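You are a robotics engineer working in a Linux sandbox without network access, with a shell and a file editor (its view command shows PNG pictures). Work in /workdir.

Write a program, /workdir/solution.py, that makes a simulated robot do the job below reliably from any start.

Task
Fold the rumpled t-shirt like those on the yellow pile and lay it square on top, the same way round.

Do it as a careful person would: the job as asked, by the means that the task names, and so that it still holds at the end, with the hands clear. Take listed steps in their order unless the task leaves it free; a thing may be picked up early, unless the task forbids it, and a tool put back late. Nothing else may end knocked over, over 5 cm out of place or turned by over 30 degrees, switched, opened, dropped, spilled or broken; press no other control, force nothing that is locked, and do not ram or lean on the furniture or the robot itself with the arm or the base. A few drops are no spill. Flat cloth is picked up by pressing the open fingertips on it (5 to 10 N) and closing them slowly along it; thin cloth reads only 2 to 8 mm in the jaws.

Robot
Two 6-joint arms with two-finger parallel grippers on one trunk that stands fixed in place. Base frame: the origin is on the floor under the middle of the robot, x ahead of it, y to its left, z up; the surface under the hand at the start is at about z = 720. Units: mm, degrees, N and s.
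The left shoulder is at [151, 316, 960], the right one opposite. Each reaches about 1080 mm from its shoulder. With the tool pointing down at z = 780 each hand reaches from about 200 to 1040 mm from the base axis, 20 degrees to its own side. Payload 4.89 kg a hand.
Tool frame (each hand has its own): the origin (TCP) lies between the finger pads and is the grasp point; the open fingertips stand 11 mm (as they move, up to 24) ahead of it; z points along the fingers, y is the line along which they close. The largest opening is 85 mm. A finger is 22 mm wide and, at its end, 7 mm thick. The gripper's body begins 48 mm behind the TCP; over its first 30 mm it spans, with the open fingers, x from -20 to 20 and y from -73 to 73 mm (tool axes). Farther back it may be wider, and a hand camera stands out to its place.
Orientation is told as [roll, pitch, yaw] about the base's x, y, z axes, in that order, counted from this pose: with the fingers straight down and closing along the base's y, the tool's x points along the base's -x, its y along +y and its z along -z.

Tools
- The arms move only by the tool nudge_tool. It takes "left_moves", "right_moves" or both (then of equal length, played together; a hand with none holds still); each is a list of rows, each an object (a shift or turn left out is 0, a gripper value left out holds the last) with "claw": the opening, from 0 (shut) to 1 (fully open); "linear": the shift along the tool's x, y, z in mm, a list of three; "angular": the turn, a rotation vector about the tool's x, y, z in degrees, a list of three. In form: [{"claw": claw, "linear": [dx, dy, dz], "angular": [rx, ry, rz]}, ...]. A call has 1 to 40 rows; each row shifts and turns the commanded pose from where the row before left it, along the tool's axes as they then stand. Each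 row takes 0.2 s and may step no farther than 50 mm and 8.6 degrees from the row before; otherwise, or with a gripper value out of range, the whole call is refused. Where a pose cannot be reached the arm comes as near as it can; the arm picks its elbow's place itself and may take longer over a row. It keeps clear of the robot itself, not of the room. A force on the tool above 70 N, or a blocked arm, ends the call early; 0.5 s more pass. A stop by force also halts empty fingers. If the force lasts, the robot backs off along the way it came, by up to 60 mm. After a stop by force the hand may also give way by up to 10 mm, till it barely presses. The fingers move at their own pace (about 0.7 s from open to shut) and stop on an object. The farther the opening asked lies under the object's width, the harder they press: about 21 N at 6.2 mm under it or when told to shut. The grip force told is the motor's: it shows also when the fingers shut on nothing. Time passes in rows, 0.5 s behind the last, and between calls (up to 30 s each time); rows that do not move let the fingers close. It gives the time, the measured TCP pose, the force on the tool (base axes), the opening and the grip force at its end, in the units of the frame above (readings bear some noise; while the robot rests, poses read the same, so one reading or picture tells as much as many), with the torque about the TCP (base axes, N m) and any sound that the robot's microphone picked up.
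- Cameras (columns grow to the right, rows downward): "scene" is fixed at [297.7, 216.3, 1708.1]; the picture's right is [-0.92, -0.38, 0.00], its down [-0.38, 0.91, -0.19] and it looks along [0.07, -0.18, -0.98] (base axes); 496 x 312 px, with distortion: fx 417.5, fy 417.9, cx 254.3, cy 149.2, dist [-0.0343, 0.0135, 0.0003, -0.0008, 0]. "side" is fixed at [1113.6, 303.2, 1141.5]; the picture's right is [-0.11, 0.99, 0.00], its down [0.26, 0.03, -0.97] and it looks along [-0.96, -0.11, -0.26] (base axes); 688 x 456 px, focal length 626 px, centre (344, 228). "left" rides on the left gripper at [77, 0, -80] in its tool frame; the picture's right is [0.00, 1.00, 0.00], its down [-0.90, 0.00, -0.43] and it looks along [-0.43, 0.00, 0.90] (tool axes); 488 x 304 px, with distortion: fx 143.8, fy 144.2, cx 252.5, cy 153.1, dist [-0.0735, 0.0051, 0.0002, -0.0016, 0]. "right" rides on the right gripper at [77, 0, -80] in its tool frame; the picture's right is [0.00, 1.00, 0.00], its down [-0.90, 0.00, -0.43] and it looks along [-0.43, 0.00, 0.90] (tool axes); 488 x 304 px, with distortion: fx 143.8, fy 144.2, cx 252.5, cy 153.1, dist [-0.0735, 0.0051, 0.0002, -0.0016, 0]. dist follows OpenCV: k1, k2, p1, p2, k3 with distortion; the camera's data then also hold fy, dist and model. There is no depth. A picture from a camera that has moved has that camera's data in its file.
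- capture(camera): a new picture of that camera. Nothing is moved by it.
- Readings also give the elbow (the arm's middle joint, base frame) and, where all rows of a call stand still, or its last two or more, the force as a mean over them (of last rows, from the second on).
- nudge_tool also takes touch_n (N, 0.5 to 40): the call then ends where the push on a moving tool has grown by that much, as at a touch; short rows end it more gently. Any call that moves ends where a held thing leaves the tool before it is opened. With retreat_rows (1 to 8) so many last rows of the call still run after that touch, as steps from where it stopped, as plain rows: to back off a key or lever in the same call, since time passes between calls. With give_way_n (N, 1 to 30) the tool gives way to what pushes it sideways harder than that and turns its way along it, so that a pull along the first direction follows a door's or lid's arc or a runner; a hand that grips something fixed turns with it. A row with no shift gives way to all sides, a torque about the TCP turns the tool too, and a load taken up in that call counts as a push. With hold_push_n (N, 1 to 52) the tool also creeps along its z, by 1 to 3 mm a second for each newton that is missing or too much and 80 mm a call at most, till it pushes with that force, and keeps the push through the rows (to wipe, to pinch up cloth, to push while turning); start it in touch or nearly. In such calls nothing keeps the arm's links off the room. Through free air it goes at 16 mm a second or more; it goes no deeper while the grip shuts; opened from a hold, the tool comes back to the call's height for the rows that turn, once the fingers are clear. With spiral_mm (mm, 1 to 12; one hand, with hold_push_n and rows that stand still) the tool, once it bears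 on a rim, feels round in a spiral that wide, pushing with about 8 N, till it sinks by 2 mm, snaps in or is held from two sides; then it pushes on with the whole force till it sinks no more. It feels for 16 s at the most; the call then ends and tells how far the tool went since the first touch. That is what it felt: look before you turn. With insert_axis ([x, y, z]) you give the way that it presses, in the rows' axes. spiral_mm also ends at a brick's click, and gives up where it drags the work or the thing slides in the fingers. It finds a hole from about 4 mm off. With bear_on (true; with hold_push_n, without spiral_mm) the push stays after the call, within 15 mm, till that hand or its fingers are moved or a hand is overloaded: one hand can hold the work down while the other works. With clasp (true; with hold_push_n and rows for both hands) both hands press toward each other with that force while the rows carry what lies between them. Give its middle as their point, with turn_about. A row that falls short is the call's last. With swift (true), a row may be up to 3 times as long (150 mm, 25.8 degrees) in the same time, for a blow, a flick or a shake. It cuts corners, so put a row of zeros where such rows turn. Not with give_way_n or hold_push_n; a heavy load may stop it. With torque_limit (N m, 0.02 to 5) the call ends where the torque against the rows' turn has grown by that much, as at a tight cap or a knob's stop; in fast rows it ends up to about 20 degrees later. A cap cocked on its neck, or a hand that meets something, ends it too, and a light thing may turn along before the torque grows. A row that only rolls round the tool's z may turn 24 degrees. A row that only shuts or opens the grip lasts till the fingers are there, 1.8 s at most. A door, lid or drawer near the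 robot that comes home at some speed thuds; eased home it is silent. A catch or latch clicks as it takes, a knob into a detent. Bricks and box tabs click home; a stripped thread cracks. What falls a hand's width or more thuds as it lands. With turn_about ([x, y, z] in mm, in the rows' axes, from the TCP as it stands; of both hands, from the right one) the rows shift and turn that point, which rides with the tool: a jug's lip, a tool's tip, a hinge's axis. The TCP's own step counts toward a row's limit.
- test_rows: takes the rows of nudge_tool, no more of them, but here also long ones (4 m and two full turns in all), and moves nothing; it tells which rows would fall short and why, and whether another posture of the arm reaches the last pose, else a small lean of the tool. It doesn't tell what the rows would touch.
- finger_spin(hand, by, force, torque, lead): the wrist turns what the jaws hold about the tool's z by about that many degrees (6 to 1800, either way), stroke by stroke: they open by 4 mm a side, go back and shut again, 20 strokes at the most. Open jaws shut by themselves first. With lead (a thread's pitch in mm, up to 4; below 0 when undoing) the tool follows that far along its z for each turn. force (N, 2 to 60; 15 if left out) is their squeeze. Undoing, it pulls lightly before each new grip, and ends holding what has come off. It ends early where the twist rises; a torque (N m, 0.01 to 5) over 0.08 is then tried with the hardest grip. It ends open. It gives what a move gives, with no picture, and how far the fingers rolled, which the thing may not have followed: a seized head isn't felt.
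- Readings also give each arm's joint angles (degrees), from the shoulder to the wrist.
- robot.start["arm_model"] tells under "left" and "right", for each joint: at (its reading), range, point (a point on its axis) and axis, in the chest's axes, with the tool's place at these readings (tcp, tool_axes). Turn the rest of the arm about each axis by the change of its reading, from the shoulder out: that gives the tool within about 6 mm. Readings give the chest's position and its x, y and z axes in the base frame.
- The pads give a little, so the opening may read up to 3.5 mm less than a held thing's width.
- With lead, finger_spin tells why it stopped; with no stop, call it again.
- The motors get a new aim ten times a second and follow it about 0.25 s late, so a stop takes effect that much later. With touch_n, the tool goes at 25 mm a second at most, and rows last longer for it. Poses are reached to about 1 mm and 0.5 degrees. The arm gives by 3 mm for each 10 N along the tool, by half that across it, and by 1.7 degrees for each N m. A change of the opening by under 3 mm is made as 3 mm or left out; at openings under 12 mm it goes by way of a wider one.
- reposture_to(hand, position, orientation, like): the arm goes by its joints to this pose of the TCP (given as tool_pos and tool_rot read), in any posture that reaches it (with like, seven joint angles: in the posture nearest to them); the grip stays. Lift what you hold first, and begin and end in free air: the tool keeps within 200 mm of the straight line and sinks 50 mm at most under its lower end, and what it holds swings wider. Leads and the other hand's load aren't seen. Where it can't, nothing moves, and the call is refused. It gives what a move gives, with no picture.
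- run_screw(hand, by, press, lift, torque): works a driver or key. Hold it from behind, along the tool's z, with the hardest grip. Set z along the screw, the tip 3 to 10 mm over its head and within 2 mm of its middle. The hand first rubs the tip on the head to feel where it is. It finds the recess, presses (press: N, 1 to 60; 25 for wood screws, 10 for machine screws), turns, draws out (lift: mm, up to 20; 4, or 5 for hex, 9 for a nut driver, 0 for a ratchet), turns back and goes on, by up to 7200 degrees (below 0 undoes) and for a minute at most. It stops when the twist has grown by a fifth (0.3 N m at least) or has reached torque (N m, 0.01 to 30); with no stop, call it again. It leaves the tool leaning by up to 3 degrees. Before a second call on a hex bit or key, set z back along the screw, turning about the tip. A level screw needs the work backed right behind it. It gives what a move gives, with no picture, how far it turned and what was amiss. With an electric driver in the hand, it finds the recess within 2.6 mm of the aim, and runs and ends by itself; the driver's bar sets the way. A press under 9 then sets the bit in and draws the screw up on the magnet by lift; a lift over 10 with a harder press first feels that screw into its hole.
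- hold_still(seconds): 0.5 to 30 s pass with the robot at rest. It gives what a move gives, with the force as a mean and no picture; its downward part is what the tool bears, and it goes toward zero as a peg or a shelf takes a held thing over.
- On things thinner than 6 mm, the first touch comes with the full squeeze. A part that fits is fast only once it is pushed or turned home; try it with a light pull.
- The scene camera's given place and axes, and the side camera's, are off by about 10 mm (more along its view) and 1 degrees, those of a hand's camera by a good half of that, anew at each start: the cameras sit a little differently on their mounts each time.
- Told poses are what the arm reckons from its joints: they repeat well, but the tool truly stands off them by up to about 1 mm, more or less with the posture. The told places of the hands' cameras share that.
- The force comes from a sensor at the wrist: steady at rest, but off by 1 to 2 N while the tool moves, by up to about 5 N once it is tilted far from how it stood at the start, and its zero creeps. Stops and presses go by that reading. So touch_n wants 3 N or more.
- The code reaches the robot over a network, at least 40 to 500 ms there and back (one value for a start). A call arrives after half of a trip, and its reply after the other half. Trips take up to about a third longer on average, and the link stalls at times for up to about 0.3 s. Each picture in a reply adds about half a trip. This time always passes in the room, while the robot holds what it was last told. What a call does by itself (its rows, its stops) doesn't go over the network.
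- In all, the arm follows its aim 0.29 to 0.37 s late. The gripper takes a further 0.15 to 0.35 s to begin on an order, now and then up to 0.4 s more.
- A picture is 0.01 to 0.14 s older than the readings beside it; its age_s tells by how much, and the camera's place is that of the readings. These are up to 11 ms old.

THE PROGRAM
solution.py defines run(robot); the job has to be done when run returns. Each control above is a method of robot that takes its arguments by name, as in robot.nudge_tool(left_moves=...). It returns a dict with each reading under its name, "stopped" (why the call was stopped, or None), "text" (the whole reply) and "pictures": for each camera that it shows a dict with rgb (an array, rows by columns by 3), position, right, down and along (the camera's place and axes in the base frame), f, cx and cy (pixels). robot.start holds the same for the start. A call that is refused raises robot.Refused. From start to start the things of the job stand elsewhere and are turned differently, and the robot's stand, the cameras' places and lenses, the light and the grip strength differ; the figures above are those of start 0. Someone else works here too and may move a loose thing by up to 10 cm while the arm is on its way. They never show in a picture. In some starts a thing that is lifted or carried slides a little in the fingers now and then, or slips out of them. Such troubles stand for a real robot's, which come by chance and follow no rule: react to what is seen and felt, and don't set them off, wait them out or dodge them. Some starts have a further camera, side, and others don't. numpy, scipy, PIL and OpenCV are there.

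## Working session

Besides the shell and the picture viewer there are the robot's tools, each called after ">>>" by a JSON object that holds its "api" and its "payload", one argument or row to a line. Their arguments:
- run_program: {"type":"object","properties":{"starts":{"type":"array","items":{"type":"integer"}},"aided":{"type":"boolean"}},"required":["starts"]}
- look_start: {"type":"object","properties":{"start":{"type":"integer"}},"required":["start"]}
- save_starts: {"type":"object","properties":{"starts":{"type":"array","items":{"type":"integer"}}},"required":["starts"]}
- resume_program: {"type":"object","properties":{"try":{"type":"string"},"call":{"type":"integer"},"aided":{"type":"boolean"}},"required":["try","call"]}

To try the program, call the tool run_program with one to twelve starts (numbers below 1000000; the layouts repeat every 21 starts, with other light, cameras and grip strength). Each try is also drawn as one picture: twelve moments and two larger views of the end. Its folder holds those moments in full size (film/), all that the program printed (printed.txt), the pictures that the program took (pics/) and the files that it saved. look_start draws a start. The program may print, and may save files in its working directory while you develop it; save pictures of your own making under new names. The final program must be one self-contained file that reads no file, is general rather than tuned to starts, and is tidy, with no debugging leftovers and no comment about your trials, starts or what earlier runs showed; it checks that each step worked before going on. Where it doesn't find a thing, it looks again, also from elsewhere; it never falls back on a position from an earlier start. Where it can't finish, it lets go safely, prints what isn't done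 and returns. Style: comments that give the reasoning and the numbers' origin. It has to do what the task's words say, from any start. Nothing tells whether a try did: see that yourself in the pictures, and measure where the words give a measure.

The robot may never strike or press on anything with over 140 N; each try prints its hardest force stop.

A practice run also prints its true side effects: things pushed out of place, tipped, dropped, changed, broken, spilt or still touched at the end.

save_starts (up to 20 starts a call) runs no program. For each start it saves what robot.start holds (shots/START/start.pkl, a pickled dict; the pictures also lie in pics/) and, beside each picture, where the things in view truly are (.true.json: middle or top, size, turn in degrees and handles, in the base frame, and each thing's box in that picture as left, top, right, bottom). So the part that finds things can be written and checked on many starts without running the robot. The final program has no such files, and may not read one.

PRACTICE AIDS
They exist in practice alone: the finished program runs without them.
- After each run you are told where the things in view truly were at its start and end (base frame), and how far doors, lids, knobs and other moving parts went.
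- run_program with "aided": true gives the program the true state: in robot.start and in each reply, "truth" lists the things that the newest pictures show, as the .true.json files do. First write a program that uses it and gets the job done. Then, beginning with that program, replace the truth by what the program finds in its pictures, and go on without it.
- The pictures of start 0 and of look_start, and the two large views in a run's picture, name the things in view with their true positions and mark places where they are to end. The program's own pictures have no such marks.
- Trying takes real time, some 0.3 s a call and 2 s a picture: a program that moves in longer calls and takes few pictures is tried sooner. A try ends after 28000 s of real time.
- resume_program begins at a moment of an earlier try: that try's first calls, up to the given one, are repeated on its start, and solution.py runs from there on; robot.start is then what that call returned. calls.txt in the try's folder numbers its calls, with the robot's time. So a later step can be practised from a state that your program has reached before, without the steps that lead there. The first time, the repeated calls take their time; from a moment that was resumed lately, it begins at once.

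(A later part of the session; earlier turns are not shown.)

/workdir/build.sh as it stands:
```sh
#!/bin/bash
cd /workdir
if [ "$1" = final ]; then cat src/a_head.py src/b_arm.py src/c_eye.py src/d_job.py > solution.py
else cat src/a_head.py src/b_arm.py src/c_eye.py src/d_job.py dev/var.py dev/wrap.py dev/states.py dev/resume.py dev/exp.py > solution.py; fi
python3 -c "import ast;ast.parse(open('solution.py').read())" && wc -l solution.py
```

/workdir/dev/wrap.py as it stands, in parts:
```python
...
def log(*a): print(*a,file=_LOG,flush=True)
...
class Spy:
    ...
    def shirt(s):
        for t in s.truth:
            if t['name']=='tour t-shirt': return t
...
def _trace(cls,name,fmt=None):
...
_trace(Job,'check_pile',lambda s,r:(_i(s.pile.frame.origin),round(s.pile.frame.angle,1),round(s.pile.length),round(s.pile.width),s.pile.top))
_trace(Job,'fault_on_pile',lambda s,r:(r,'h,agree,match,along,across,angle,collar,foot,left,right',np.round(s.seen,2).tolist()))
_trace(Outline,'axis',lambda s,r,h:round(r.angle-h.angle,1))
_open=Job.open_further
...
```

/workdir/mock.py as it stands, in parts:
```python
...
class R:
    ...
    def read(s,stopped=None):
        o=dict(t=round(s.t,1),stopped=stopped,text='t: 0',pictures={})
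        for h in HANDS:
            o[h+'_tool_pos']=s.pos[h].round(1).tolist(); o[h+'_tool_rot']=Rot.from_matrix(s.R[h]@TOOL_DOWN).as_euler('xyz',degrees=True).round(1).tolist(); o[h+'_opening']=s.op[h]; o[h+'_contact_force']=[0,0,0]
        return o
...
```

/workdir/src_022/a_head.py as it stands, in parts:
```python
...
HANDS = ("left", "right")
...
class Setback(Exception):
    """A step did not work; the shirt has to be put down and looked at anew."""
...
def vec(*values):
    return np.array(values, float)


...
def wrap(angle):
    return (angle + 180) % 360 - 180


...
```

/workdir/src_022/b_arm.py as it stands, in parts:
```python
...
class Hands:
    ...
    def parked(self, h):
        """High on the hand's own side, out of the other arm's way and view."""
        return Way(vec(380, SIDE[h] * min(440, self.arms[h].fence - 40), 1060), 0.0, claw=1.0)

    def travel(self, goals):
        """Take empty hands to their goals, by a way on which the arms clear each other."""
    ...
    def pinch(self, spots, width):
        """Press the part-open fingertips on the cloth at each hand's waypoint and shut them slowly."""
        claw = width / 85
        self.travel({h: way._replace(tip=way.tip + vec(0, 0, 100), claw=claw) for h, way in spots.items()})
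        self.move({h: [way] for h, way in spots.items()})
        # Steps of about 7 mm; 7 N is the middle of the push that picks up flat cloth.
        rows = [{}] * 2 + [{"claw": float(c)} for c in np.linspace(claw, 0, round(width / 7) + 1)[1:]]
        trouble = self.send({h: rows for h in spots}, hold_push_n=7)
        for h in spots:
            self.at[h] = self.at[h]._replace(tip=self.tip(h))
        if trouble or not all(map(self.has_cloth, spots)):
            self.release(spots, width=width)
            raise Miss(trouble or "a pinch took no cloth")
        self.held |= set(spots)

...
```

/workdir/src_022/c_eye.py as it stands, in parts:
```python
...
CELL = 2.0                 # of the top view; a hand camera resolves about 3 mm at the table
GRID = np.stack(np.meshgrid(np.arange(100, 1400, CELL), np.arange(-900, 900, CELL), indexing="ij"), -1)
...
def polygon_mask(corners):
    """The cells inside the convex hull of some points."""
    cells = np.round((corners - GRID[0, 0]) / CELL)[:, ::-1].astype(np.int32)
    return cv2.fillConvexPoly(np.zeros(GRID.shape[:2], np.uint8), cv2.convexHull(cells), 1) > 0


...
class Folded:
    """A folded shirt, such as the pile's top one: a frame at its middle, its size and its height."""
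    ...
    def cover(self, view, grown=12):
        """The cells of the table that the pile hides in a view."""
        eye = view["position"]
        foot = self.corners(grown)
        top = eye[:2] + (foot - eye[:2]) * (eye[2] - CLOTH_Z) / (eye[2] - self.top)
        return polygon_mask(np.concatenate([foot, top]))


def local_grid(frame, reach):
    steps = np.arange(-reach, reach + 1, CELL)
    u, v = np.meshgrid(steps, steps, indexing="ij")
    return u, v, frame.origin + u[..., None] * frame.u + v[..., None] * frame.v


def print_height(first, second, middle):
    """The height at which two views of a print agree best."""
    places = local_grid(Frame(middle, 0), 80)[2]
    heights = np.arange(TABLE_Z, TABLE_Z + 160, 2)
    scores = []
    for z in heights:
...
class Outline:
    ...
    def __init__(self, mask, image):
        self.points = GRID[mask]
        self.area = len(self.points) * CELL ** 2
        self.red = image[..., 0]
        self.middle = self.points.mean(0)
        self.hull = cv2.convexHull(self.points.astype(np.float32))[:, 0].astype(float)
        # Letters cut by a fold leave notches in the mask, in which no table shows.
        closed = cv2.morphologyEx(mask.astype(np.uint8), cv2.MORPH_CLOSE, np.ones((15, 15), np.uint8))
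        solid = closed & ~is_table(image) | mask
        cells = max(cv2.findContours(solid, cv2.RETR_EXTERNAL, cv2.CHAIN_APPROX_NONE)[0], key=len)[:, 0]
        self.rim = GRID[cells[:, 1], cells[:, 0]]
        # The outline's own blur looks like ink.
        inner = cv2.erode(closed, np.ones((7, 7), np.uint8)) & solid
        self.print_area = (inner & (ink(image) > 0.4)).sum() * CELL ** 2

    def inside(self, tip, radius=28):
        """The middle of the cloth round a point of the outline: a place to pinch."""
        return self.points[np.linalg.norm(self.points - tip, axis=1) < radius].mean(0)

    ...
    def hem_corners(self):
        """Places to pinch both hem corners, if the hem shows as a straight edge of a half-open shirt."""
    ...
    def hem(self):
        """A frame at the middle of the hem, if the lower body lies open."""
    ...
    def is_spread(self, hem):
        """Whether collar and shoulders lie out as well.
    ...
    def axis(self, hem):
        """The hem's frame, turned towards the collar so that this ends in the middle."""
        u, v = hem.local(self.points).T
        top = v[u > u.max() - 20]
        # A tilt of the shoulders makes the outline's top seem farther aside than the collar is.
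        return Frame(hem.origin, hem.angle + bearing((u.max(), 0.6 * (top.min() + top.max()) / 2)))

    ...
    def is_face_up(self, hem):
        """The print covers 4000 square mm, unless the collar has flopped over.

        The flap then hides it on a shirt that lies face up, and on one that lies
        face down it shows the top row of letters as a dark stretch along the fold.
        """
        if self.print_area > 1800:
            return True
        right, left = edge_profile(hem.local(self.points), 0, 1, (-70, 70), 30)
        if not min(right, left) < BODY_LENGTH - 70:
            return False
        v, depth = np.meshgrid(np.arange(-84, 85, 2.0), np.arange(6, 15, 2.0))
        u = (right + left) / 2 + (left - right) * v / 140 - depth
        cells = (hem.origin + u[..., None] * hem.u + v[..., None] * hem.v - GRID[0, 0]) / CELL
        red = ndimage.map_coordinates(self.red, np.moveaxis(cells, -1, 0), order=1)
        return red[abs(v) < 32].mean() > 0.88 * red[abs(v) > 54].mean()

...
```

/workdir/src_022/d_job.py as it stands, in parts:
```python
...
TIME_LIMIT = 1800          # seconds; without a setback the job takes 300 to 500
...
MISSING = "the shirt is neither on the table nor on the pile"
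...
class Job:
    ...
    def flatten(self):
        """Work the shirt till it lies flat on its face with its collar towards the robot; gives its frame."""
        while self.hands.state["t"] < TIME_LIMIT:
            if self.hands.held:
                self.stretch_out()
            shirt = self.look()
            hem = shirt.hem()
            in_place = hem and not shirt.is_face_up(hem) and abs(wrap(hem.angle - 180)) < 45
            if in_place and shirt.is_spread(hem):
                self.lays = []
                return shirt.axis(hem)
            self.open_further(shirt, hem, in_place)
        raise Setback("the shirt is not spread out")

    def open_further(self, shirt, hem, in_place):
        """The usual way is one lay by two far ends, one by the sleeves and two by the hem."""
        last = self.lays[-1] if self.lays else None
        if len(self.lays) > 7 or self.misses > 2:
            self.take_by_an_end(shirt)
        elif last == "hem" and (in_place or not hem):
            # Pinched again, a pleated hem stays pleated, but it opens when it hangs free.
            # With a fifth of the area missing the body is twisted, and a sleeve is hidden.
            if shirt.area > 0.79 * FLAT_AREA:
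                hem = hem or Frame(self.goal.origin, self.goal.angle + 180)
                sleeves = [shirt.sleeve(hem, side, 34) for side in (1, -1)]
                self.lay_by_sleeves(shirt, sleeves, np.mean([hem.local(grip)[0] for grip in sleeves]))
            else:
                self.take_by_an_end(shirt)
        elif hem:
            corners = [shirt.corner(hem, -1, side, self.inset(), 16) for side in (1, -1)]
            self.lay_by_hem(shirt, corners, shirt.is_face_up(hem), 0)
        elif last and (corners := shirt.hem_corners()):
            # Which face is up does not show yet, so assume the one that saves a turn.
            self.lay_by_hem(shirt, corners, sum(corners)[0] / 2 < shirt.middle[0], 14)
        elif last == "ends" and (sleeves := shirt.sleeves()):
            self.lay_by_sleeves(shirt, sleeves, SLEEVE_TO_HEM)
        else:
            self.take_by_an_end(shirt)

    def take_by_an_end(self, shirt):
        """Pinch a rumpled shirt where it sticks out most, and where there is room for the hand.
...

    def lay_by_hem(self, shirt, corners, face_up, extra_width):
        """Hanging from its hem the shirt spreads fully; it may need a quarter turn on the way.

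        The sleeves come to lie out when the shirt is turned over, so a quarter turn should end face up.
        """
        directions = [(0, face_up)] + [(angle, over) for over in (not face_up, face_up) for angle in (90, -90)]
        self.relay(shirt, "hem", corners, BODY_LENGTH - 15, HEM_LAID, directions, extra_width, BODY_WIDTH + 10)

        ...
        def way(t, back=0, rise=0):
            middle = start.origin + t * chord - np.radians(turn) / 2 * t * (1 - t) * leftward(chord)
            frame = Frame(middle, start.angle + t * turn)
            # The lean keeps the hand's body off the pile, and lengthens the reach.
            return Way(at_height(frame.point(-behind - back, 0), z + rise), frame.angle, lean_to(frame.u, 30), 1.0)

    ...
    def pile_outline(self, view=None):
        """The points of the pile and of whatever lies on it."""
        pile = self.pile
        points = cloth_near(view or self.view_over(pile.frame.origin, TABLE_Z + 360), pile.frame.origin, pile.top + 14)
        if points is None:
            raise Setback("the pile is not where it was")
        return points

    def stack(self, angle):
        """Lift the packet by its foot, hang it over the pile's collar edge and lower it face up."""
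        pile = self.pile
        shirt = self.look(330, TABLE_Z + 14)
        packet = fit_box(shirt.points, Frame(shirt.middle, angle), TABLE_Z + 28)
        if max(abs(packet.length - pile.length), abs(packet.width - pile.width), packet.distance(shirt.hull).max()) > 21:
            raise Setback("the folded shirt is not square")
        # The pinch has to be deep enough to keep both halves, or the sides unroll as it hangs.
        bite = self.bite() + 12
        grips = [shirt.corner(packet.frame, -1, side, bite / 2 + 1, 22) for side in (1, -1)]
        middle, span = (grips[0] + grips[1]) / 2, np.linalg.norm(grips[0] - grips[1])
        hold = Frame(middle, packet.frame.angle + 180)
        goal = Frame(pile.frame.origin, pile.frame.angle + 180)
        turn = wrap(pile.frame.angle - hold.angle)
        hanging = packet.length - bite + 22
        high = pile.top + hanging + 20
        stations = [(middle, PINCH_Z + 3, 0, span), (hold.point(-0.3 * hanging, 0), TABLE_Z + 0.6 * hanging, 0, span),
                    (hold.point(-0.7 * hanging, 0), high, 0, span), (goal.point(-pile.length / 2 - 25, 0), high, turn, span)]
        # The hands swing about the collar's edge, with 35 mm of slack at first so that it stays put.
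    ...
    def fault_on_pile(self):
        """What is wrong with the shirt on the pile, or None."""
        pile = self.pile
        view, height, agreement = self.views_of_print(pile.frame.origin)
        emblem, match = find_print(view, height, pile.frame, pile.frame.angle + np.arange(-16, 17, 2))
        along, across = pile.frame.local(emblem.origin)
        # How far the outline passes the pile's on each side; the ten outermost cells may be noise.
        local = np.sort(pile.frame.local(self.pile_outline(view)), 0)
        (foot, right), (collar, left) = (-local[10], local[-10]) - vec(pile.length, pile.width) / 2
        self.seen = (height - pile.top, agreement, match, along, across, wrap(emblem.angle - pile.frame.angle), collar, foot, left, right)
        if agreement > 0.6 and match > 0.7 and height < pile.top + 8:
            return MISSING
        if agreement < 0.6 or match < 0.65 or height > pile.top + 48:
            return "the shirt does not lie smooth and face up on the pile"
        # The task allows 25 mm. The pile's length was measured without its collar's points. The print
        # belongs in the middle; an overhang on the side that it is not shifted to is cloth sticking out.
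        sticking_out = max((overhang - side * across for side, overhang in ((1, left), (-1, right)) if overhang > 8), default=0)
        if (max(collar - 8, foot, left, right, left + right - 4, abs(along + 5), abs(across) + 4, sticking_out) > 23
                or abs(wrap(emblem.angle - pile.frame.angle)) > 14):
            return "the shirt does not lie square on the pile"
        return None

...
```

```bash
cd /workdir; python3 - <<'E'
import re
def sub(f,a,b):
    s=open(f).read(); assert s.count(a)==1,(f,a,s.count(a)); open(f,'w').write(s.replace(a,b))
B,C,D='src/b_arm.py','src/c_eye.py','src/d_job.py'
sub(B,'''        self.travel({h: way._replace(tip=way.tip + vec(0, 0, 100), claw=claw) for h, way in spots.items()})
''','''        idle = {h: self.parked(h) for h in HANDS if h not in self.held}
        self.travel(idle | {h: way._replace(tip=way.tip + vec(0, 0, 100), claw=claw) for h, way in spots.items()})
''')
sub(C,'''        return polygon_mask(np.concatenate([foot, top]))
''','''        return polygon_mask(np.concatenate([foot, top]))

    def misfit(self, points, emblem):
        """By how much a shirt on this pile misses its edges, given the outline of both and the shirt's print."""
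        # How far the outline passes the pile's on each side; the ten outermost cells may be noise.
        local = np.sort(self.frame.local(points), 0)
        (foot, right), (collar, left) = (-local[10], local[-10]) - vec(self.length, self.width) / 2
        # An edge that falls short does not show in the outline, but it shifts the print off the middle.
        along, across = self.frame.local(emblem.origin)
        # An overhang on the side that the print is not shifted to is cloth sticking out.
        sticking_out = [overhang - side * across for side, overhang in ((1, left), (-1, right)) if overhang > 8]
        # The pile's length was measured without its collar's points, which add 8 mm.
        return max(collar - 8, foot, left, right, left + right - 4, abs(along + 5), abs(across) + 4, *sticking_out)
''')
sub(C,'''        self.red = image[..., 0]
''','''        self.image = image
''')
sub(C,'''    def inside(self, tip, radius=28):
''','''    def brightness(self, frame, u, v, channel):
        cells = (frame.origin + u[..., None] * frame.u + v[..., None] * frame.v - GRID[0, 0]) / CELL
        return ndimage.map_coordinates(self.image[..., channel], np.moveaxis(cells, -1, 0), order=1)

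    def inside(self, tip, radius=28):
''')
sub(C,'''        u = (right + left) / 2 + (left - right) * v / 140 - depth
        cells = (hem.origin + u[..., None] * hem.u + v[..., None] * hem.v - GRID[0, 0]) / CELL
        red = ndimage.map_coordinates(self.red, np.moveaxis(cells, -1, 0), order=1)
''','''        red = self.brightness(hem, (right + left) / 2 + (left - right) * v / 140 - depth, v, 0)
''')
s=open(C).read().rstrip('\n')
s+='''

    def creases(self, box):
        """By what share the shading ripples over a folded shirt, leaving out its rim and the hem's end."""
        u, v = np.mgrid[14 - box.length / 2:box.length / 4 - 7:CELL, 18 - box.width / 2:box.width / 2 - 17:CELL]
        shade = np.log(self.brightness(box.frame, u, v, 1) + 5)
        # Grain is finer than 2 cells, and the arms' shadows are softer than 8.
        fine, coarse = (ndimage.gaussian_filter(shade, cells, mode="nearest") for cells in (2, 8))
        return (fine - coarse).std()
'''
open(C,'w').write(s)
sub(D,'''            in_place = hem and not shirt.is_face_up(hem) and abs(wrap(hem.angle - 180)) < 45
            if in_place and shirt.is_spread(hem):
                self.lays = []
                return shirt.axis(hem)
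            self.open_further(shirt, hem, in_place)
''','''            spread = hem and shirt.is_spread(hem)
            if spread and not shirt.is_face_up(hem) and abs(wrap(hem.angle - 180)) < 45:
                self.lays = []
                return shirt.axis(hem)
            self.open_further(shirt, hem, spread)
''')
sub(D,'def open_further(self, shirt, hem, in_place):','def open_further(self, shirt, hem, spread):')
sub(D,'''        if len(self.lays) > 7 or self.misses > 2:
            self.take_by_an_end(shirt)
        elif last == "hem" and (in_place or not hem):
''','''        if self.misses > 2 or len(self.lays) > 6 and not spread:
            self.take_by_an_end(shirt)
        elif last == "hem" and not spread:
''')
sub(D,'''            self.lay_by_hem(shirt, corners, shirt.is_face_up(hem), 0)
        elif last and (corners := shirt.hem_corners()):
            # Which face is up does not show yet, so assume the one that saves a turn.
            self.lay_by_hem(shirt, corners, sum(corners)[0] / 2 < shirt.middle[0], 14)
''','''            self.lay_by_hem(shirt, corners, shirt.is_face_up(hem), spread, 0)
        elif last and (corners := shirt.hem_corners()):
            # Which face is up does not show yet; the next look will tell.
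            self.lay_by_hem(shirt, corners, False, False, 14)
''')
sub(D,'''    def lay_by_hem(self, shirt, corners, face_up, extra_width):
        """Hanging from its hem the shirt spreads fully; it may need a quarter turn on the way.

        The sleeves come to lie out when the shirt is turned over, so a quarter turn should end face up.
        """
        directions = [(0, face_up)] + [(angle, over) for over in (not face_up, face_up) for angle in (90, -90)]
''','''    def lay_by_hem(self, shirt, corners, face_up, spread, extra_width):
        """Hanging from its hem the shirt spreads fully.

        Its sleeves curl towards its front, so they would get under a shirt laid on its
        face too soon. It is first spread face up and crosswise, and then turned over.
        """
        crosswise, last = [(angle, not face_up) for angle in (90, -90, 180)], [(0, face_up)]
        directions = last + crosswise if spread and face_up else crosswise + last
''')
sub(D,'''            raise Setback("the folded shirt is not square")
''','''            raise Setback("the folded shirt is not square")
        # A layer that slipped in folding makes more than 6 %. So may a harsh light, hence the limit in time.
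        if shirt.creases(packet) > 0.06 and self.hands.state["t"] < TIME_LIMIT / 2:
            raise Setback("the folded shirt is not smooth")
''')
s=open(D).read()
a=s.index('        along, across = pile.frame.local(emblem.origin)'); b=s.index('            return "the shirt does not lie square on the pile"')
s=s[:a]+'''        if agreement > 0.6 and match > 0.7 and height < pile.top + 8:
            return MISSING
        # A folded shirt adds 26 to 38 mm to the height of the print.
        if min(agreement, match) < 0.62 or height > pile.top + 48:
            return "the shirt does not lie smooth and face up on the pile"
        # The task allows 25 mm, which at the corners is a turn of 14 degrees.
        if pile.misfit(self.pile_outline(view), emblem) > 23 or abs(wrap(emblem.angle - pile.frame.angle)) > 14:
'''+s[b:]
open(D,'w').write(s)
W='dev/wrap.py'
sub(W,'''_trace(Job,'fault_on_pile',lambda s,r:(r,'h,agree,match,along,across,angle,collar,foot,left,right',np.round(s.seen,2).tolist()))
''','''_SEEN={}
_vp,_fp,_mf=Job.views_of_print,find_print,Folded.misfit
def views_of_print(s,m):
    r=_vp(s,m); _SEEN['h']=(r[1]-(s.pile.top if s.pile else 0),r[2]); _SEEN['m']=(); return r
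Job.views_of_print=views_of_print
def find_print(*a):
    r=_fp(*a); _SEEN['p']=(r[1],); return r
def misfit(s,points,e):
    l=np.sort(s.frame.local(points),0); (foot,right),(collar,left)=(-l[10],l[-10])-vec(s.length,s.width)/2
    _SEEN['m']=(*s.frame.local(e.origin),wrap(e.angle-s.frame.angle),collar,foot,left,right); return _mf(s,points,e)
Folded.misfit=misfit
Job.seen=property(lambda s:_SEEN['h']+_SEEN['p']+_SEEN['m'])
_trace(Outline,'creases',lambda s,r,b:round(float(r),3))
_trace(Job,'fault_on_pile',lambda s,r:(r,'h,agree,match,along,across,angle,collar,foot,left,right',np.round(s.seen,2).tolist()))
''')
E
grep -n "\.red\b" *.py src/* dev/* | grep -v "^solution"; ./build.sh; cat dev/resume.py dev/states.py | head -60; bash mockall.sh 1 0 1 3 5 10 16 20 4 8
```

```text
1702 solution.py

_full=run
def run(robot):
    if robot.start['t']<1: return _full(robot)
    st=STATES[min(STATES,key=lambda t:abs(t-robot.start['t']))]
    spy=Spy(robot); spy.start=dict(robot.start)
    log('resumed',st['name'],robot.start['t'],list(robot.start))
    if 'arm_model' not in spy.start:
        spy.start['arm_model']={h:{'point':[[60,420*SIDE[h],0]]} for h in HANDS}; spy.start['chest position']=[0,0,960]
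    job=spy.job=Job(spy)
    job.table=Table.__new__(Table); job.table.angle,job.table.edges=st['table'][0],vec(*st['table'][1])
    job.pile=Folded(Frame(*st['pile'][:2]),*st['pile'][2:]); job.mounts={h:vec(*m) for h,m in st['mounts'].items()}
    job.shirt_at=vec(*st['shirt'])
    try: experiment(job,spy,st['name'])
    except Exception: log(_tb.format_exc()); print(_tb.format_exc()[-600:])
def peek(spy,tag,cam='side'):
    try: spy.capture(cam,tag)
    except Exception as e: log('no',cam,e)
def finish(job,spy):
    job.fault_on_pile(); print(np.round(job.seen,2).tolist())
    log('PILE',[(_i(x['centre']),x['yaw']) for x in spy.truth if x['name'].startswith('folded')])
    peek(spy,'end')
def low_views(job,spy,frame,z,h='right'):
    job.hands.travel({h:Way(at_height(frame.point(30,190),z+15),frame.angle+90,lean_to(-frame.v,55),claw=1.)}); spy.capture(h,'low')
def pat(job,spy,spots,z,force=8):
    hands=job.hands
    for s in spots:
        hands.travel({h:w._replace(tip=at_height(w.tip,z+50)) for h,w in s.items()})
        hands.move({h:[w._replace(tip=at_height(w.tip,z))] for h,w in s.items()})
        hands.send({h:[{}]*2 for h in s},hold_push_n=force)
        for h in s: hands.at[h]=hands.at[h]._replace(tip=hands.tip(h))
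        hands.move({h:[hands.shifted(h,z=50)] for h in s})
def scan(job,spy,middle,z,tag='scan'):
    h='left' if middle[1]>0 else 'right'
    if middle[0]>700: return
    for d in ((-25,85),(10,0),(-25,-85)):
        job.hands.travel({h:job.viewpoint(middle+d,z+275),OTHER[h]:job.hands.parked(OTHER[h])}); spy.capture(h,tag)
STATES={227.3: {'name': '009_start63:88', 'table': (-0.016, [179.956, -812.368, 1039.46, 437.43]), 'pile': [[369.17, -329.11], 13.557, 228.782, 206.424, 776.0], 'mounts': {'left': [0.114, 1.013, 0.471, 0.949, 2.721, -2.952], 'right': [0.012, -0.084, -0.124, -1.396, -2.763, -6.089]}, 'shirt': [430.0, 81.0]}, 274.8: {'name': '009_start74:108', 'table': (0.061, [227.649, -859.979, 930.692, 389.963]), 'pile': [[483.933, -318.003], 1.247, 232.581, 210.624, 774.0], 'mounts': {'left': [0.045, -0.332, -0.185, -0.408, -1.241, 8.252], 'right': [0.211, -0.256, -0.816, 3.744, 2.242, 18.486]}, 'shirt': [431.0, 69.0]}, 201.6: {'name': '009_start63:79', 'table': (-0.016, [179.956, -812.368, 1039.46, 437.43]), 'pile': [[369.064, -328.821], 13.552, 228.139, 206.836, 776.0], 'mounts': {'left': [0.114, 1.013, 0.471, 0.949, 2.721, -2.952], 'right': [0.012, -0.084, -0.124, -1.396, -2.763, -6.089]}, 'shirt': [533.0, 83.0]}, 249.1: {'name': '009_start74:99', 'table': (0.061, [227.649, -859.979, 930.692, 389.963]), 'pile': [[483.479, -317.722], 1.243, 231.597, 210.041, 774.0], 'mounts': {'left': [0.045, -0.332, -0.185, -0.408, -1.241, 8.252], 'right': [0.211, -0.256, -0.816, 3.744, 2.242, 18.486]}, 'shirt': [528.0, 50.0]}}
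== 0 1
273 None [24.0, 1.0, 0.94, -20.0, 8.0, 0.0, 0.58, 0.58, 0.58, 0.58]
cpu 8.2 t 280
301 294 267 221 221 73 73 61 61 93 48 68 54  ([725,50], 0) ([560,315], 90) ([550,-225], -90) ([725,40], 0) ([550,318], 90) ([738,110], 0)
== 1 1
273 None [26.0, 1.0, 0.95, -20.0, 8.0, 0.0, 1.68, 1.39, 1.37, 1.04]
cpu 9.3 t 280
301 298 253 199 199 80 80 71 71 88 55 68 55  ([735,90], 0) ([540,325], 90) ([540,-185], -90) ([725,70], 0) ([540,288], 90) ([758,90], 0)
== 3 1
272 None [24.0, 1.0, 0.94, -20.0, 8.0, 0.0, 0.7, 0.76, 0.55, 0.63]
cpu 10.6 t 279
301 289 264 210 210 91 91 92 92 95 96 68 49  ([725,20], 0) ([540,295], 90) ([540,-215], -90) ([715,10], 0) ([540,258], 90) ([748,20], 0)
== 5 1
273 None [26.0, 1.0, 0.94, -20.0, 8.0, 0.0, 0.68, 0.86, 0.59, 0.76]
cpu 9.4 t 280
301 294 260 216 216 83 83 80 80 91 63 68 62  ([735,40], 0) ([550,315], 90) ([550,-205], -90) ([715,20], 0) ([550,288], 90) ([758,60], 0)
== 10 1
277 None [26.0, 1.0, 0.95, -20.0, 8.0, 0.0, 1.0, 1.0, 1.0, 1.0]
cpu 9.7 t 284
302 312 244 193 193 64 64 54 54 83 41 68 51  ([735,90], 0) ([540,375], 90) ([540,-135], -90) ([725,80], 0) ([540,338], 90) ([758,140], 0)
== 16 1
271 None [24.0, 1.0, 0.94, -20.0, 8.0, 0.0, 0.79, 0.98, 0.56, 0.46]
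cpu 11.5 t 277
301 277 277 204 204 106 106 109 109 91 88 68 48  ([715,0], 0) ([540,255], 90) ([540,-255], -90) ([715,0], 0) ([540,218], 90) ([758,0], 0)
== 20 1
273 None [26.0, 1.0, 0.94, -20.0, 8.0, 0.0, 0.63, 0.8, 0.5, 0.39]
cpu 11.5 t 280
301 289 264 174 174 88 88 87 87 95 97 68 63  ([705,80], 0) ([540,295], 90) ([540,-215], -90) ([715,80], 0) ([540,268], 90) ([748,30], 0)
== 4 1
pile [851.  17.] 55
pile [781.  75.] 45
317 None [24.0, 1.0, 0.94, -20.0, 8.0, 0.0, 0.41, 0.41, 0.41, 0.41]
pile [971. -47.] 70
pile [1072.  -74.] 81
cpu 13.3 t 353
345 293 260 170 170 137 137 128 128 53 63 70 51  ([715,-70], 0) ([540,-305], -90) ([540,205], 90) ([725,-70], 0) ([581,147], 95) ([818,-70], 0)
== 8 1
pile [782. -44.] 51
pile [762. -28.] 45
319 None [26.0, 0.99, 0.95, -20.0, 8.0, 0.0, 0.41, -1.0, -1.0, 1.83]
pile [957. -97.] 96
pile [990. -92.] 104
cpu 14.2 t 349
320 301 250 157 157 116 116 118 118 56 72 70 55  ([715,-90], 0) ([540,-335], -90) ([540,175], 90) ([715,-90], 0) ([571,137], 95) ([798,-80], 0)
```

```bash
cd /workdir; python3 - <<'E'
def sub(f,a,b):
    s=open(f).read(); assert s.count(a)==1,(f,a,s.count(a)); open(f,'w').write(s.replace(a,b))
sub('src/d_job.py','''        Its sleeves curl towards its front, so they would get under a shirt laid on its
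        face too soon. It is first spread face up and crosswise, and then turned over.
''','''        Laid on its face too soon, it tends to get a sleeve under it. So it is
        first spread face up and crosswise, and only then turned over.
''')
E
./build.sh; bash mockall.sh 0 0 10 8; PLEAT=0.88 bash mockall.sh 1 0 10 4; sed -i 's/if os.environ.get(.PLEAT.) and not s.up and abs(wrap(f.angle-180))<45 and/if os.environ.get("PLEAT") and (s.up if os.environ.get("UP") else not s.up) and/' mock.py; UP=1 PLEAT=0.88 bash mockall.sh 1 0 1 10 12 18 4 8; grep -E "<open>|<hem>" tmp/mock/log.txt | cut -c1-150
```

```text
1702 solution.py
== 0 0
273 None [24.0, 1.0, 0.94, -20.0, 8.0, 0.0, 0.69, 0.77, 0.69, 0.74]
cpu 9.9 t 280
301 294 267 221 221 76 76 61 61 92 48 68 54  ([725,50], 0) ([560,315], 90) ([550,-225], -90) ([725,40], 0) ([550,318], 90) ([738,110], 0)
== 10 0
277 None [26.0, 0.99, 0.95, -20.0, 8.0, 0.0, 1.0, 1.0, 1.0, 1.0]
cpu 9.5 t 284
302 312 244 193 193 46 46 54 54 84 41 70 57  ([735,90], 0) ([540,375], 90) ([540,-135], -90) ([725,80], 0) ([540,338], 90) ([758,140], 0)
== 8 0
pile [782. -44.] 51
pile [762. -27.] 45
321 None [24.0, 0.99, 0.95, -20.0, 8.0, 0.0, 0.69, -0.57, 0.24, 1.44]
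pile [958. -97.] 96
pile [990. -92.] 104
cpu 10.8 t 350
320 301 250 157 157 1 67 67 92 92 56 69 68 55  ([715,-90], 0) ([540,-335], -90) ([540,175], 90) ([715,-90], 0) ([571,137], 95) ([600,-278], -90) ([798,-80], 0)
== 0 1
356 None [24.0, 1.0, 0.94, -20.0, 8.0, 0.0, 0.61, 0.63, 0.59, 0.21]
cpu 11.9 t 363
301 294 267 221 221 73 73 61 61 97 97 76 76 61 61 92 48 68 56  ([725,50], 0) ([560,315], 90) ([550,-225], -90) ([725,40], 0) ([550,318], 90) ([738,110], 0) ([731,40], 0) ([550,318], 90) ([738,110], 0)
== 10 1
361 None [26.0, 1.0, 0.95, -20.0, 8.0, 0.0, 1.0, 1.0, 1.0, 1.0]
cpu 9.8 t 368
302 312 244 193 193 64 64 54 54 119 119 46 46 54 54 84 40 70 56  ([735,90], 0) ([540,375], 90) ([540,-135], -90) ([725,80], 0) ([540,338], 90) ([758,140], 0) ([731,80], 0) ([540,338], 90) ([758,140], 0)
== 4 1
pile [851.  17.] 55
pile [781.  75.] 45
401 None [24.0, 1.0, 0.94, -20.0, 8.0, 0.0, 0.41, -1.0, 0.41, 0.41]
pile [970. -47.] 69
pile [1071.  -75.] 81
cpu 10.2 t 437
345 293 260 170 170 137 137 128 128 205 205 12 49 49 106 106 54 63 68 51  ([715,-70], 0) ([540,-305], -90) ([540,205], 90) ([725,-70], 0) ([581,147], 95) ([818,-70], 0) ([741,-70], 0) ([581,147], 95) ([552,-274], -100) ([818,-70], 0)
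== 0 1
329 None [26.0, 1.0, 0.94, -20.0, 8.0, 0.0, 0.58, 0.76, 0.57, 0.58]
cpu 12.1 t 335
301 294 267 221 221 73 73 11 152 152 73 73 61 61 92 48 68 54  ([725,50], 0) ([560,315], 90) ([550,-225], -90) ([725,40], 0) ([550,318], 90) ([540,261], 90) ([731,40], 0) ([550,318], 90) ([738,110], 0)
== 1 1
329 None [26.0, 1.0, 0.95, -20.0, 8.0, 0.0, 1.5, 1.4, 1.31, 1.19]
cpu 11.7 t 336
301 298 253 199 199 80 80 24 147 147 80 80 71 71 87 55 68 55  ([735,90], 0) ([540,325], 90) ([540,-185], -90) ([725,70], 0) ([540,288], 90) ([540,221], 90) ([741,60], 0) ([540,288], 90) ([758,90], 0)
== 10 1
333 None [26.0, 1.0, 0.95, -20.0, 8.0, 0.0, 1.0, 1.0, 1.0, 1.0]
cpu 11.8 t 340
302 312 244 193 193 64 64 20 137 137 64 64 54 54 83 42 68 50  ([735,90], 0) ([540,375], 90) ([540,-135], -90) ([725,80], 0) ([540,338], 90) ([540,271], 90) ([731,80], 0) ([540,338], 90) ([758,140], 0)
== 12 1
328 None [24.0, 1.0, 0.94, -20.0, 8.0, 0.0, 0.65, 0.62, 1.13, 0.91]
cpu 12.6 t 335
301 297 327 226 226 83 83 16 157 157 83 83 74 74 124 178 69 61  ([775,20], 0) ([550,325], 90) ([647,-200], -70) ([775,30], 0) ([550,288], 90) ([540,251], 90) ([751,40], 0) ([550,288], 90) ([744,-44], -20)
== 18 1
328 None [26.0, 1.0, 0.95, -20.0, 8.0, 0.0, 0.81, 0.9, 0.69, 0.76]
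cpu 13.1 t 335
301 247 309 252 252 80 80 10 130 130 80 80 73 73 89 58 68 58  ([745,20], 0) ([453,300], 110) ([616,-196], -75) ([764,15], -5) ([540,288], 90) ([560,261], 90) ([751,24], -5) ([540,288], 90) ([758,80], 0)
== 4 1
pile [851.  17.] 55
pile [782.  75.] 45
372 None [24.0, 1.0, 0.94, -20.0, 8.0, 0.0, 0.41, 0.41, 0.41, 0.41]
pile [971. -46.] 69
pile [1072.  -74.] 81
cpu 12.3 t 408
345 293 260 170 170 137 137 5 95 95 137 137 128 128 53 63 68 51  ([715,-70], 0) ([540,-305], -90) ([540,205], 90) ([725,-70], 0) ([581,147], 95) ([626,140], 85) ([741,-70], 0) ([581,147], 95) ([818,-70], 0)
== 8 1
pile [783. -45.] 51
pile [763. -28.] 45
377 None [24.0, 0.99, 0.94, -20.0, 8.0, 0.0, 0.41, 0.41, 0.41, 0.41]
pile [958. -96.] 97
pile [990. -91.] 104
cpu 10.3 t 407
320 301 250 157 157 116 116 33 33 91 91 91 91 54 72 68 55  ([715,-90], 0) ([540,-335], -90) ([540,175], 90) ([715,-90], 0) ([571,137], 95) ([600,151], 90) ([600,-278], -90) ([798,-80], 0)
  <hem> None
  <open> [] 35888 False False
  <hem> None
  <open> ['ends'] 99468 False False
  <hem> ('[345,-90]', np.float64(0.0), 'spread', False, 'up', np.True_, 'ink', np.float64(0.0), 'area', 134520.0)
  <open> ['ends', 'sleeves'] 134520 True False
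  <hem> None
  <open> ['ends', 'sleeves', 'hem'] 147440 False False
  <hem> ('[600,-219]', np.float64(90.1), 'spread', False, 'up', np.True_, 'ink', np.float64(0.0), 'area', 134744.0)
  <open> ['ends', 'sleeves', 'hem', 'sleeves'] 134744 True False
  <hem> ('[600,-293]', np.float64(90.0), 'spread', True, 'up', True, 'ink', np.float64(4908.0), 'area', 174380.0)
  <open> ['ends', 'sleeves', 'hem', 'sleeves', 'hem'] 174380 True True
  <hem> ('[813,-80]', np.float64(-180.0), 'spread', True, 'up', False, 'ink', np.float64(0.0), 'area', 174456.0)
```

>>> {"api": "run_program", "payload": {
  "starts": [234,235,236,238,239,241,243,247,248,249,250,251],
  "aided": true
}}

```text
start 234: the program ran to its end; ended at 436 s after 133 calls; force stops 0; side effects: none; picture: runs/023_start234/film.png
truly, at the start (base frame, mm): tour t-shirt middle [361.0, 186.0, 757.0], its own corners (two of the hem, then the upper outer ends) [[363.0, 101.0, 722.0], [333.0, 190.0, 722.0], [459.0, 216.0, 721.0], [295.0, 119.0, 721.0]], the middle of its top edge [417.0, 282.0, 727.0], 17% lying open
truly, at the end (base frame, mm): tour t-shirt middle [443.0, -403.0, 795.0], its own corners (two of the hem, then the upper outer ends) [[524.0, -326.0, 791.0], [576.0, -444.0, 787.0], [475.0, -394.0, 795.0], [437.0, -291.0, 798.0]], the middle of its top edge [569.0, -375.0, 779.0], 28% lying open; folded tour t-shirt middle [448.0, -402.0, 772.0], turned -72.0 degrees; folded tour t-shirt middle [447.0, -400.0, 751.0], turned -71.0 degrees; folded tour t-shirt middle [455.0, -401.0, 730.0], turned -74.0 degrees
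426 None [34.0, 0.95, 0.75, -3.86, -4.14, 2.0, 11.15, 3.12, 10.02, 9.3]
The shirt lies folded on the pile.

start 235: the program ran to its end; ended at 833 s after 270 calls; force stops 0; side effects: none; picture: runs/023_start235/film.png
truly, at the start (base frame, mm): tour t-shirt middle [527.0, -144.0, 757.0], its own corners (two of the hem, then the upper outer ends) [[612.0, -136.0, 722.0], [526.0, -172.0, 722.0], [491.0, -48.0, 721.0], [599.0, -206.0, 721.0]], the middle of its top edge [428.0, -95.0, 727.0], 17% lying open
truly, at the end (base frame, mm): tour t-shirt middle [1084.0, -69.0, 794.0], its own corners (two of the hem, then the upper outer ends) [[1069.0, 41.0, 802.0], [1221.0, -15.0, 771.0], [1103.0, -56.0, 786.0], [1065.0, -38.0, 798.0]], the middle of its top edge [1153.0, 30.0, 775.0], 29% lying open
798 None [32.0, 0.92, 0.78, 2.63, -17.92, 2.0, 13.45, -5.39, -1.39, 17.87]
The shirt lies folded on the pile.

start 236: the program ran to its end; ended at 413 s after 143 calls; force stops 0; side effects: none; picture: runs/023_start236/film.png
truly, at the start (base frame, mm): tour t-shirt middle [449.0, 206.0, 757.0], its own corners (two of the hem, then the upper outer ends) [[416.0, 127.0, 722.0], [426.0, 220.0, 722.0], [551.0, 192.0, 721.0], [361.0, 171.0, 721.0]], the middle of its top edge [540.0, 270.0, 727.0], 17% lying open
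truly, at the end (base frame, mm): tour t-shirt middle [530.0, -392.0, 795.0], its own corners (two of the hem, then the upper outer ends) [[648.0, -401.0, 790.0], [583.0, -516.0, 780.0], [584.0, -392.0, 805.0], [582.0, -419.0, 800.0]], the middle of its top edge [616.0, -476.0, 776.0], 28% lying open; folded tour t-shirt middle [525.0, -384.0, 772.0], turned -121.0 degrees; folded tour t-shirt middle [523.0, -379.0, 751.0], turned -120.0 degrees; folded tour t-shirt middle [525.0, -387.0, 730.0], turned -123.0 degrees
406 None [30.0, 0.84, 0.73, 6.28, -16.75, -6.0, 14.57, -7.22, 0.41, 19.45]
The shirt lies folded on the pile.

start 238: the program ran to its end; ended at 676 s after 228 calls; force stops 0; side effects: none; picture: runs/023_start238/film.png
truly, at the start (base frame, mm): tour t-shirt middle [353.0, 209.0, 757.0], its own corners (two of the hem, then the upper outer ends) [[331.0, 127.0, 722.0], [327.0, 220.0, 722.0], [456.0, 209.0, 721.0], [270.0, 163.0, 721.0]], the middle of its top edge [434.0, 284.0, 727.0], 17% lying open
truly, at the end (base frame, mm): tour t-shirt middle [448.0, -364.0, 795.0], its own corners (two of the hem, then the upper outer ends) [[574.0, -357.0, 784.0], [516.0, -465.0, 790.0], [480.0, -412.0, 787.0], [429.0, -426.0, 792.0]], the middle of its top edge [562.0, -410.0, 788.0], 27% lying open; folded tour t-shirt middle [457.0, -363.0, 772.0], turned -121.0 degrees; folded tour t-shirt middle [454.0, -358.0, 751.0], turned -120.0 degrees; folded tour t-shirt middle [457.0, -366.0, 730.0], turned -123.0 degrees
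670 None [28.0, 0.9, 0.78, -10.67, 9.28, 4.0, 9.76, 5.03, -1.09, 4.17]
The shirt lies folded on the pile.

start 239: the program ran to its end; ended at 626 s after 198 calls; force stops 0; side effects: none; picture: runs/023_start239/film.png
truly, at the start (base frame, mm): tour t-shirt middle [467.0, -234.0, 757.0], its own corners (two of the hem, then the upper outer ends) [[548.0, -261.0, 722.0], [455.0, -259.0, 722.0], [472.0, -132.0, 721.0], [508.0, -319.0, 721.0]], the middle of its top edge [396.0, -149.0, 727.0], 17% lying open
truly, at the end (base frame, mm): tour t-shirt middle [983.0, -75.0, 794.0], its own corners (two of the hem, then the upper outer ends) [[889.0, 20.0, 784.0], [1077.0, 36.0, 783.0], [1002.0, -28.0, 794.0], [930.0, -23.0, 800.0]], the middle of its top edge [1001.0, 49.0, 770.0], 31% lying open
579 the shirt does not lie square on the pile [34.0, 0.86, 0.76, 9.84, -2.69, -4.0, 9.23, -4.58, 14.77, 21.77]
Not done: the shirt does not lie square on the pile

start 241: the program ran to its end; ended at 303 s after 113 calls; force stops 0; side effects: none; picture: runs/023_start241/film.png
truly, at the start (base frame, mm): tour t-shirt middle [363.0, 360.0, 757.0], its own corners (two of the hem, then the upper outer ends) [[332.0, 282.0, 722.0], [339.0, 374.0, 722.0], [465.0, 349.0, 721.0], [276.0, 325.0, 721.0]], the middle of its top edge [453.0, 426.0, 727.0], 17% lying open
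truly, at the end (base frame, mm): tour t-shirt middle [422.0, -294.0, 794.0], its own corners (two of the hem, then the upper outer ends) [[539.0, -194.0, 790.0], [522.0, -371.0, 787.0], [481.0, -248.0, 798.0], [441.0, -338.0, 794.0]], the middle of its top edge [544.0, -309.0, 772.0], 28% lying open; folded tour t-shirt middle [417.0, -288.0, 772.0], turned -90.0 degrees; folded tour t-shirt middle [416.0, -288.0, 751.0], turned -89.0 degrees; folded tour t-shirt middle [421.0, -295.0, 730.0], turned -92.0 degrees
296 None [30.0, 0.94, 0.78, 7.72, -8.27, -2.0, 12.21, 2.65, 4.37, 10.75]
The shirt lies folded on the pile.

start 243: the program ran to its end; ended at 514 s after 169 calls; force stops 0; side effects: none; picture: runs/023_start243/film.png
truly, at the start (base frame, mm): tour t-shirt middle [394.0, 192.0, 757.0], its own corners (two of the hem, then the upper outer ends) [[373.0, 109.0, 722.0], [368.0, 202.0, 722.0], [497.0, 193.0, 721.0], [312.0, 145.0, 721.0]], the middle of its top edge [474.0, 268.0, 727.0], 17% lying open; folded tour t-shirt middle [441.0, -314.0, 772.0], turned -93.0 degrees; folded tour t-shirt middle [438.0, -316.0, 751.0], turned -92.0 degrees
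truly, at the end (base frame, mm): tour t-shirt middle [438.0, -315.0, 796.0], its own corners (two of the hem, then the upper outer ends) [[560.0, -233.0, 788.0], [543.0, -368.0, 789.0], [463.0, -291.0, 792.0], [460.0, -363.0, 802.0]], the middle of its top edge [566.0, -330.0, 777.0], 27% lying open; folded tour t-shirt middle [441.0, -314.0, 772.0], turned -93.0 degrees; folded tour t-shirt middle [438.0, -316.0, 751.0], turned -92.0 degrees; folded tour t-shirt middle [444.0, -323.0, 730.0], turned -95.0 degrees
506 None [34.0, 0.92, 0.76, 2.41, -5.85, 4.0, 12.4, 1.3, 6.92, -6.8]
The shirt lies folded on the pile.

start 247: the program ran to its end; ended at 352 s after 127 calls; force stops 0; side effects: none; picture: runs/023_start247/film.png
truly, at the start (base frame, mm): tour t-shirt middle [397.0, 214.0, 757.0], its own corners (two of the hem, then the upper outer ends) [[374.0, 132.0, 722.0], [372.0, 225.0, 722.0], [500.0, 213.0, 721.0], [314.0, 169.0, 721.0]], the middle of its top edge [479.0, 289.0, 727.0], 17% lying open
truly, at the end (base frame, mm): tour t-shirt middle [324.0, -426.0, 795.0], its own corners (two of the hem, then the upper outer ends) [[432.0, -399.0, 798.0], [437.0, -483.0, 788.0], [325.0, -410.0, 805.0], [337.0, -458.0, 791.0]], the middle of its top edge [452.0, -427.0, 784.0], 27% lying open; folded tour t-shirt middle [345.0, -425.0, 772.0], turned -95.0 degrees; folded tour t-shirt middle [342.0, -428.0, 751.0], turned -94.0 degrees; folded tour t-shirt middle [348.0, -436.0, 730.0], turned -96.0 degrees
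345 None [36.0, 0.94, 0.79, -22.36, 4.45, 4.0, 0.66, 22.32, 1.32, 1.07]
The shirt lies folded on the pile.

start 248: the program ran to its end; ended at 1012 s after 314 calls; force stops 0; side effects: none; picture: runs/023_start248/film.png
truly, at the start (base frame, mm): tour t-shirt middle [373.0, 196.0, 757.0], its own corners (two of the hem, then the upper outer ends) [[383.0, 111.0, 722.0], [346.0, 196.0, 722.0], [469.0, 234.0, 721.0], [313.0, 123.0, 721.0]], the middle of its top edge [421.0, 296.0, 727.0], 17% lying open
truly, at the end (base frame, mm): tour t-shirt middle [387.0, -355.0, 795.0], its own corners (two of the hem, then the upper outer ends) [[503.0, -280.0, 793.0], [493.0, -416.0, 784.0], [442.0, -313.0, 795.0], [408.0, -382.0, 795.0]], the middle of its top edge [510.0, -351.0, 774.0], 27% lying open; folded tour t-shirt middle [384.0, -359.0, 772.0], turned -94.0 degrees; folded tour t-shirt middle [381.0, -361.0, 751.0], turned -93.0 degrees; folded tour t-shirt middle [387.0, -369.0, 730.0], turned -96.0 degrees
1004 None [34.0, 0.95, 0.75, 1.36, 6.18, 6.0, 10.02, -1.86, 9.37, -5.73]
The shirt lies folded on the pile.

start 249: the program ran to its end; ended at 759 s after 239 calls; force stops 0; side effects: none; picture: runs/023_start249/film.png
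truly, at the start (base frame, mm): tour t-shirt middle [421.0, 211.0, 757.0], its own corners (two of the hem, then the upper outer ends) [[387.0, 133.0, 722.0], [398.0, 225.0, 722.0], [523.0, 196.0, 721.0], [333.0, 178.0, 721.0]], the middle of its top edge [513.0, 274.0, 727.0], 17% lying open; folded tour t-shirt middle [411.0, -293.0, 772.0], turned -101.0 degrees
truly, at the end (base frame, mm): tour t-shirt middle [402.0, -292.0, 795.0], its own corners (two of the hem, then the upper outer ends) [[539.0, -239.0, 789.0], [500.0, -381.0, 789.0], [422.0, -266.0, 798.0], [403.0, -309.0, 793.0]], the middle of its top edge [526.0, -320.0, 784.0], 29% lying open; folded tour t-shirt middle [411.0, -293.0, 772.0], turned -101.0 degrees; folded tour t-shirt middle [409.0, -301.0, 751.0], turned -100.0 degrees; folded tour t-shirt middle [414.0, -307.0, 730.0], turned -103.0 degrees
749 None [30.0, 0.94, 0.69, -15.99, -0.56, 2.0, 11.76, 6.1, 9.16, 6.27]
The shirt lies folded on the pile.

start 250: the program ran to its end; ended at 509 s after 173 calls; force stops 0; side effects: none; picture: runs/023_start250/film.png
truly, at the start (base frame, mm): tour t-shirt middle [478.0, 193.0, 757.0], its own corners (two of the hem, then the upper outer ends) [[491.0, 109.0, 722.0], [450.0, 193.0, 722.0], [572.0, 235.0, 721.0], [421.0, 118.0, 721.0]], the middle of its top edge [521.0, 296.0, 727.0], 17% lying open
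truly, at the end (base frame, mm): tour t-shirt middle [426.0, -380.0, 795.0], its own corners (two of the hem, then the upper outer ends) [[525.0, -288.0, 791.0], [537.0, -401.0, 789.0], [483.0, -341.0, 794.0], [427.0, -404.0, 799.0]], the middle of its top edge [547.0, -344.0, 784.0], 28% lying open; folded tour t-shirt middle [441.0, -379.0, 772.0], turned -82.0 degrees; folded tour t-shirt middle [441.0, -373.0, 751.0], turned -81.0 degrees; folded tour t-shirt middle [449.0, -378.0, 730.0], turned -84.0 degrees
503 None [34.0, 0.91, 0.7, -12.0, 12.0, 0.0, 10.77, 11.97, 9.73, 0.24]
The shirt lies folded on the pile.

start 251: the program ran to its end; ended at 735 s after 238 calls; force stops 0; side effects: none; picture: runs/023_start251/film.png
truly, at the start (base frame, mm): tour t-shirt middle [479.0, 194.0, 757.0], its own corners (two of the hem, then the upper outer ends) [[445.0, 116.0, 722.0], [456.0, 208.0, 722.0], [581.0, 178.0, 721.0], [391.0, 161.0, 721.0]], the middle of its top edge [571.0, 256.0, 727.0], 17% lying open
truly, at the end (base frame, mm): tour t-shirt middle [563.0, -375.0, 796.0], its own corners (two of the hem, then the upper outer ends) [[661.0, -307.0, 791.0], [674.0, -405.0, 784.0], [600.0, -421.0, 807.0], [579.0, -299.0, 806.0]], the middle of its top edge [691.0, -353.0, 774.0], 27% lying open; folded tour t-shirt middle [562.0, -372.0, 772.0], turned -81.0 degrees; folded tour t-shirt middle [563.0, -367.0, 751.0], turned -80.0 degrees; folded tour t-shirt middle [570.0, -371.0, 730.0], turned -82.0 degrees
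727 None [34.0, 0.93, 0.78, 2.28, -7.93, 2.0, 16.17, 0.78, -4.25, -0.61]
The shirt lies folded on the pile.
```

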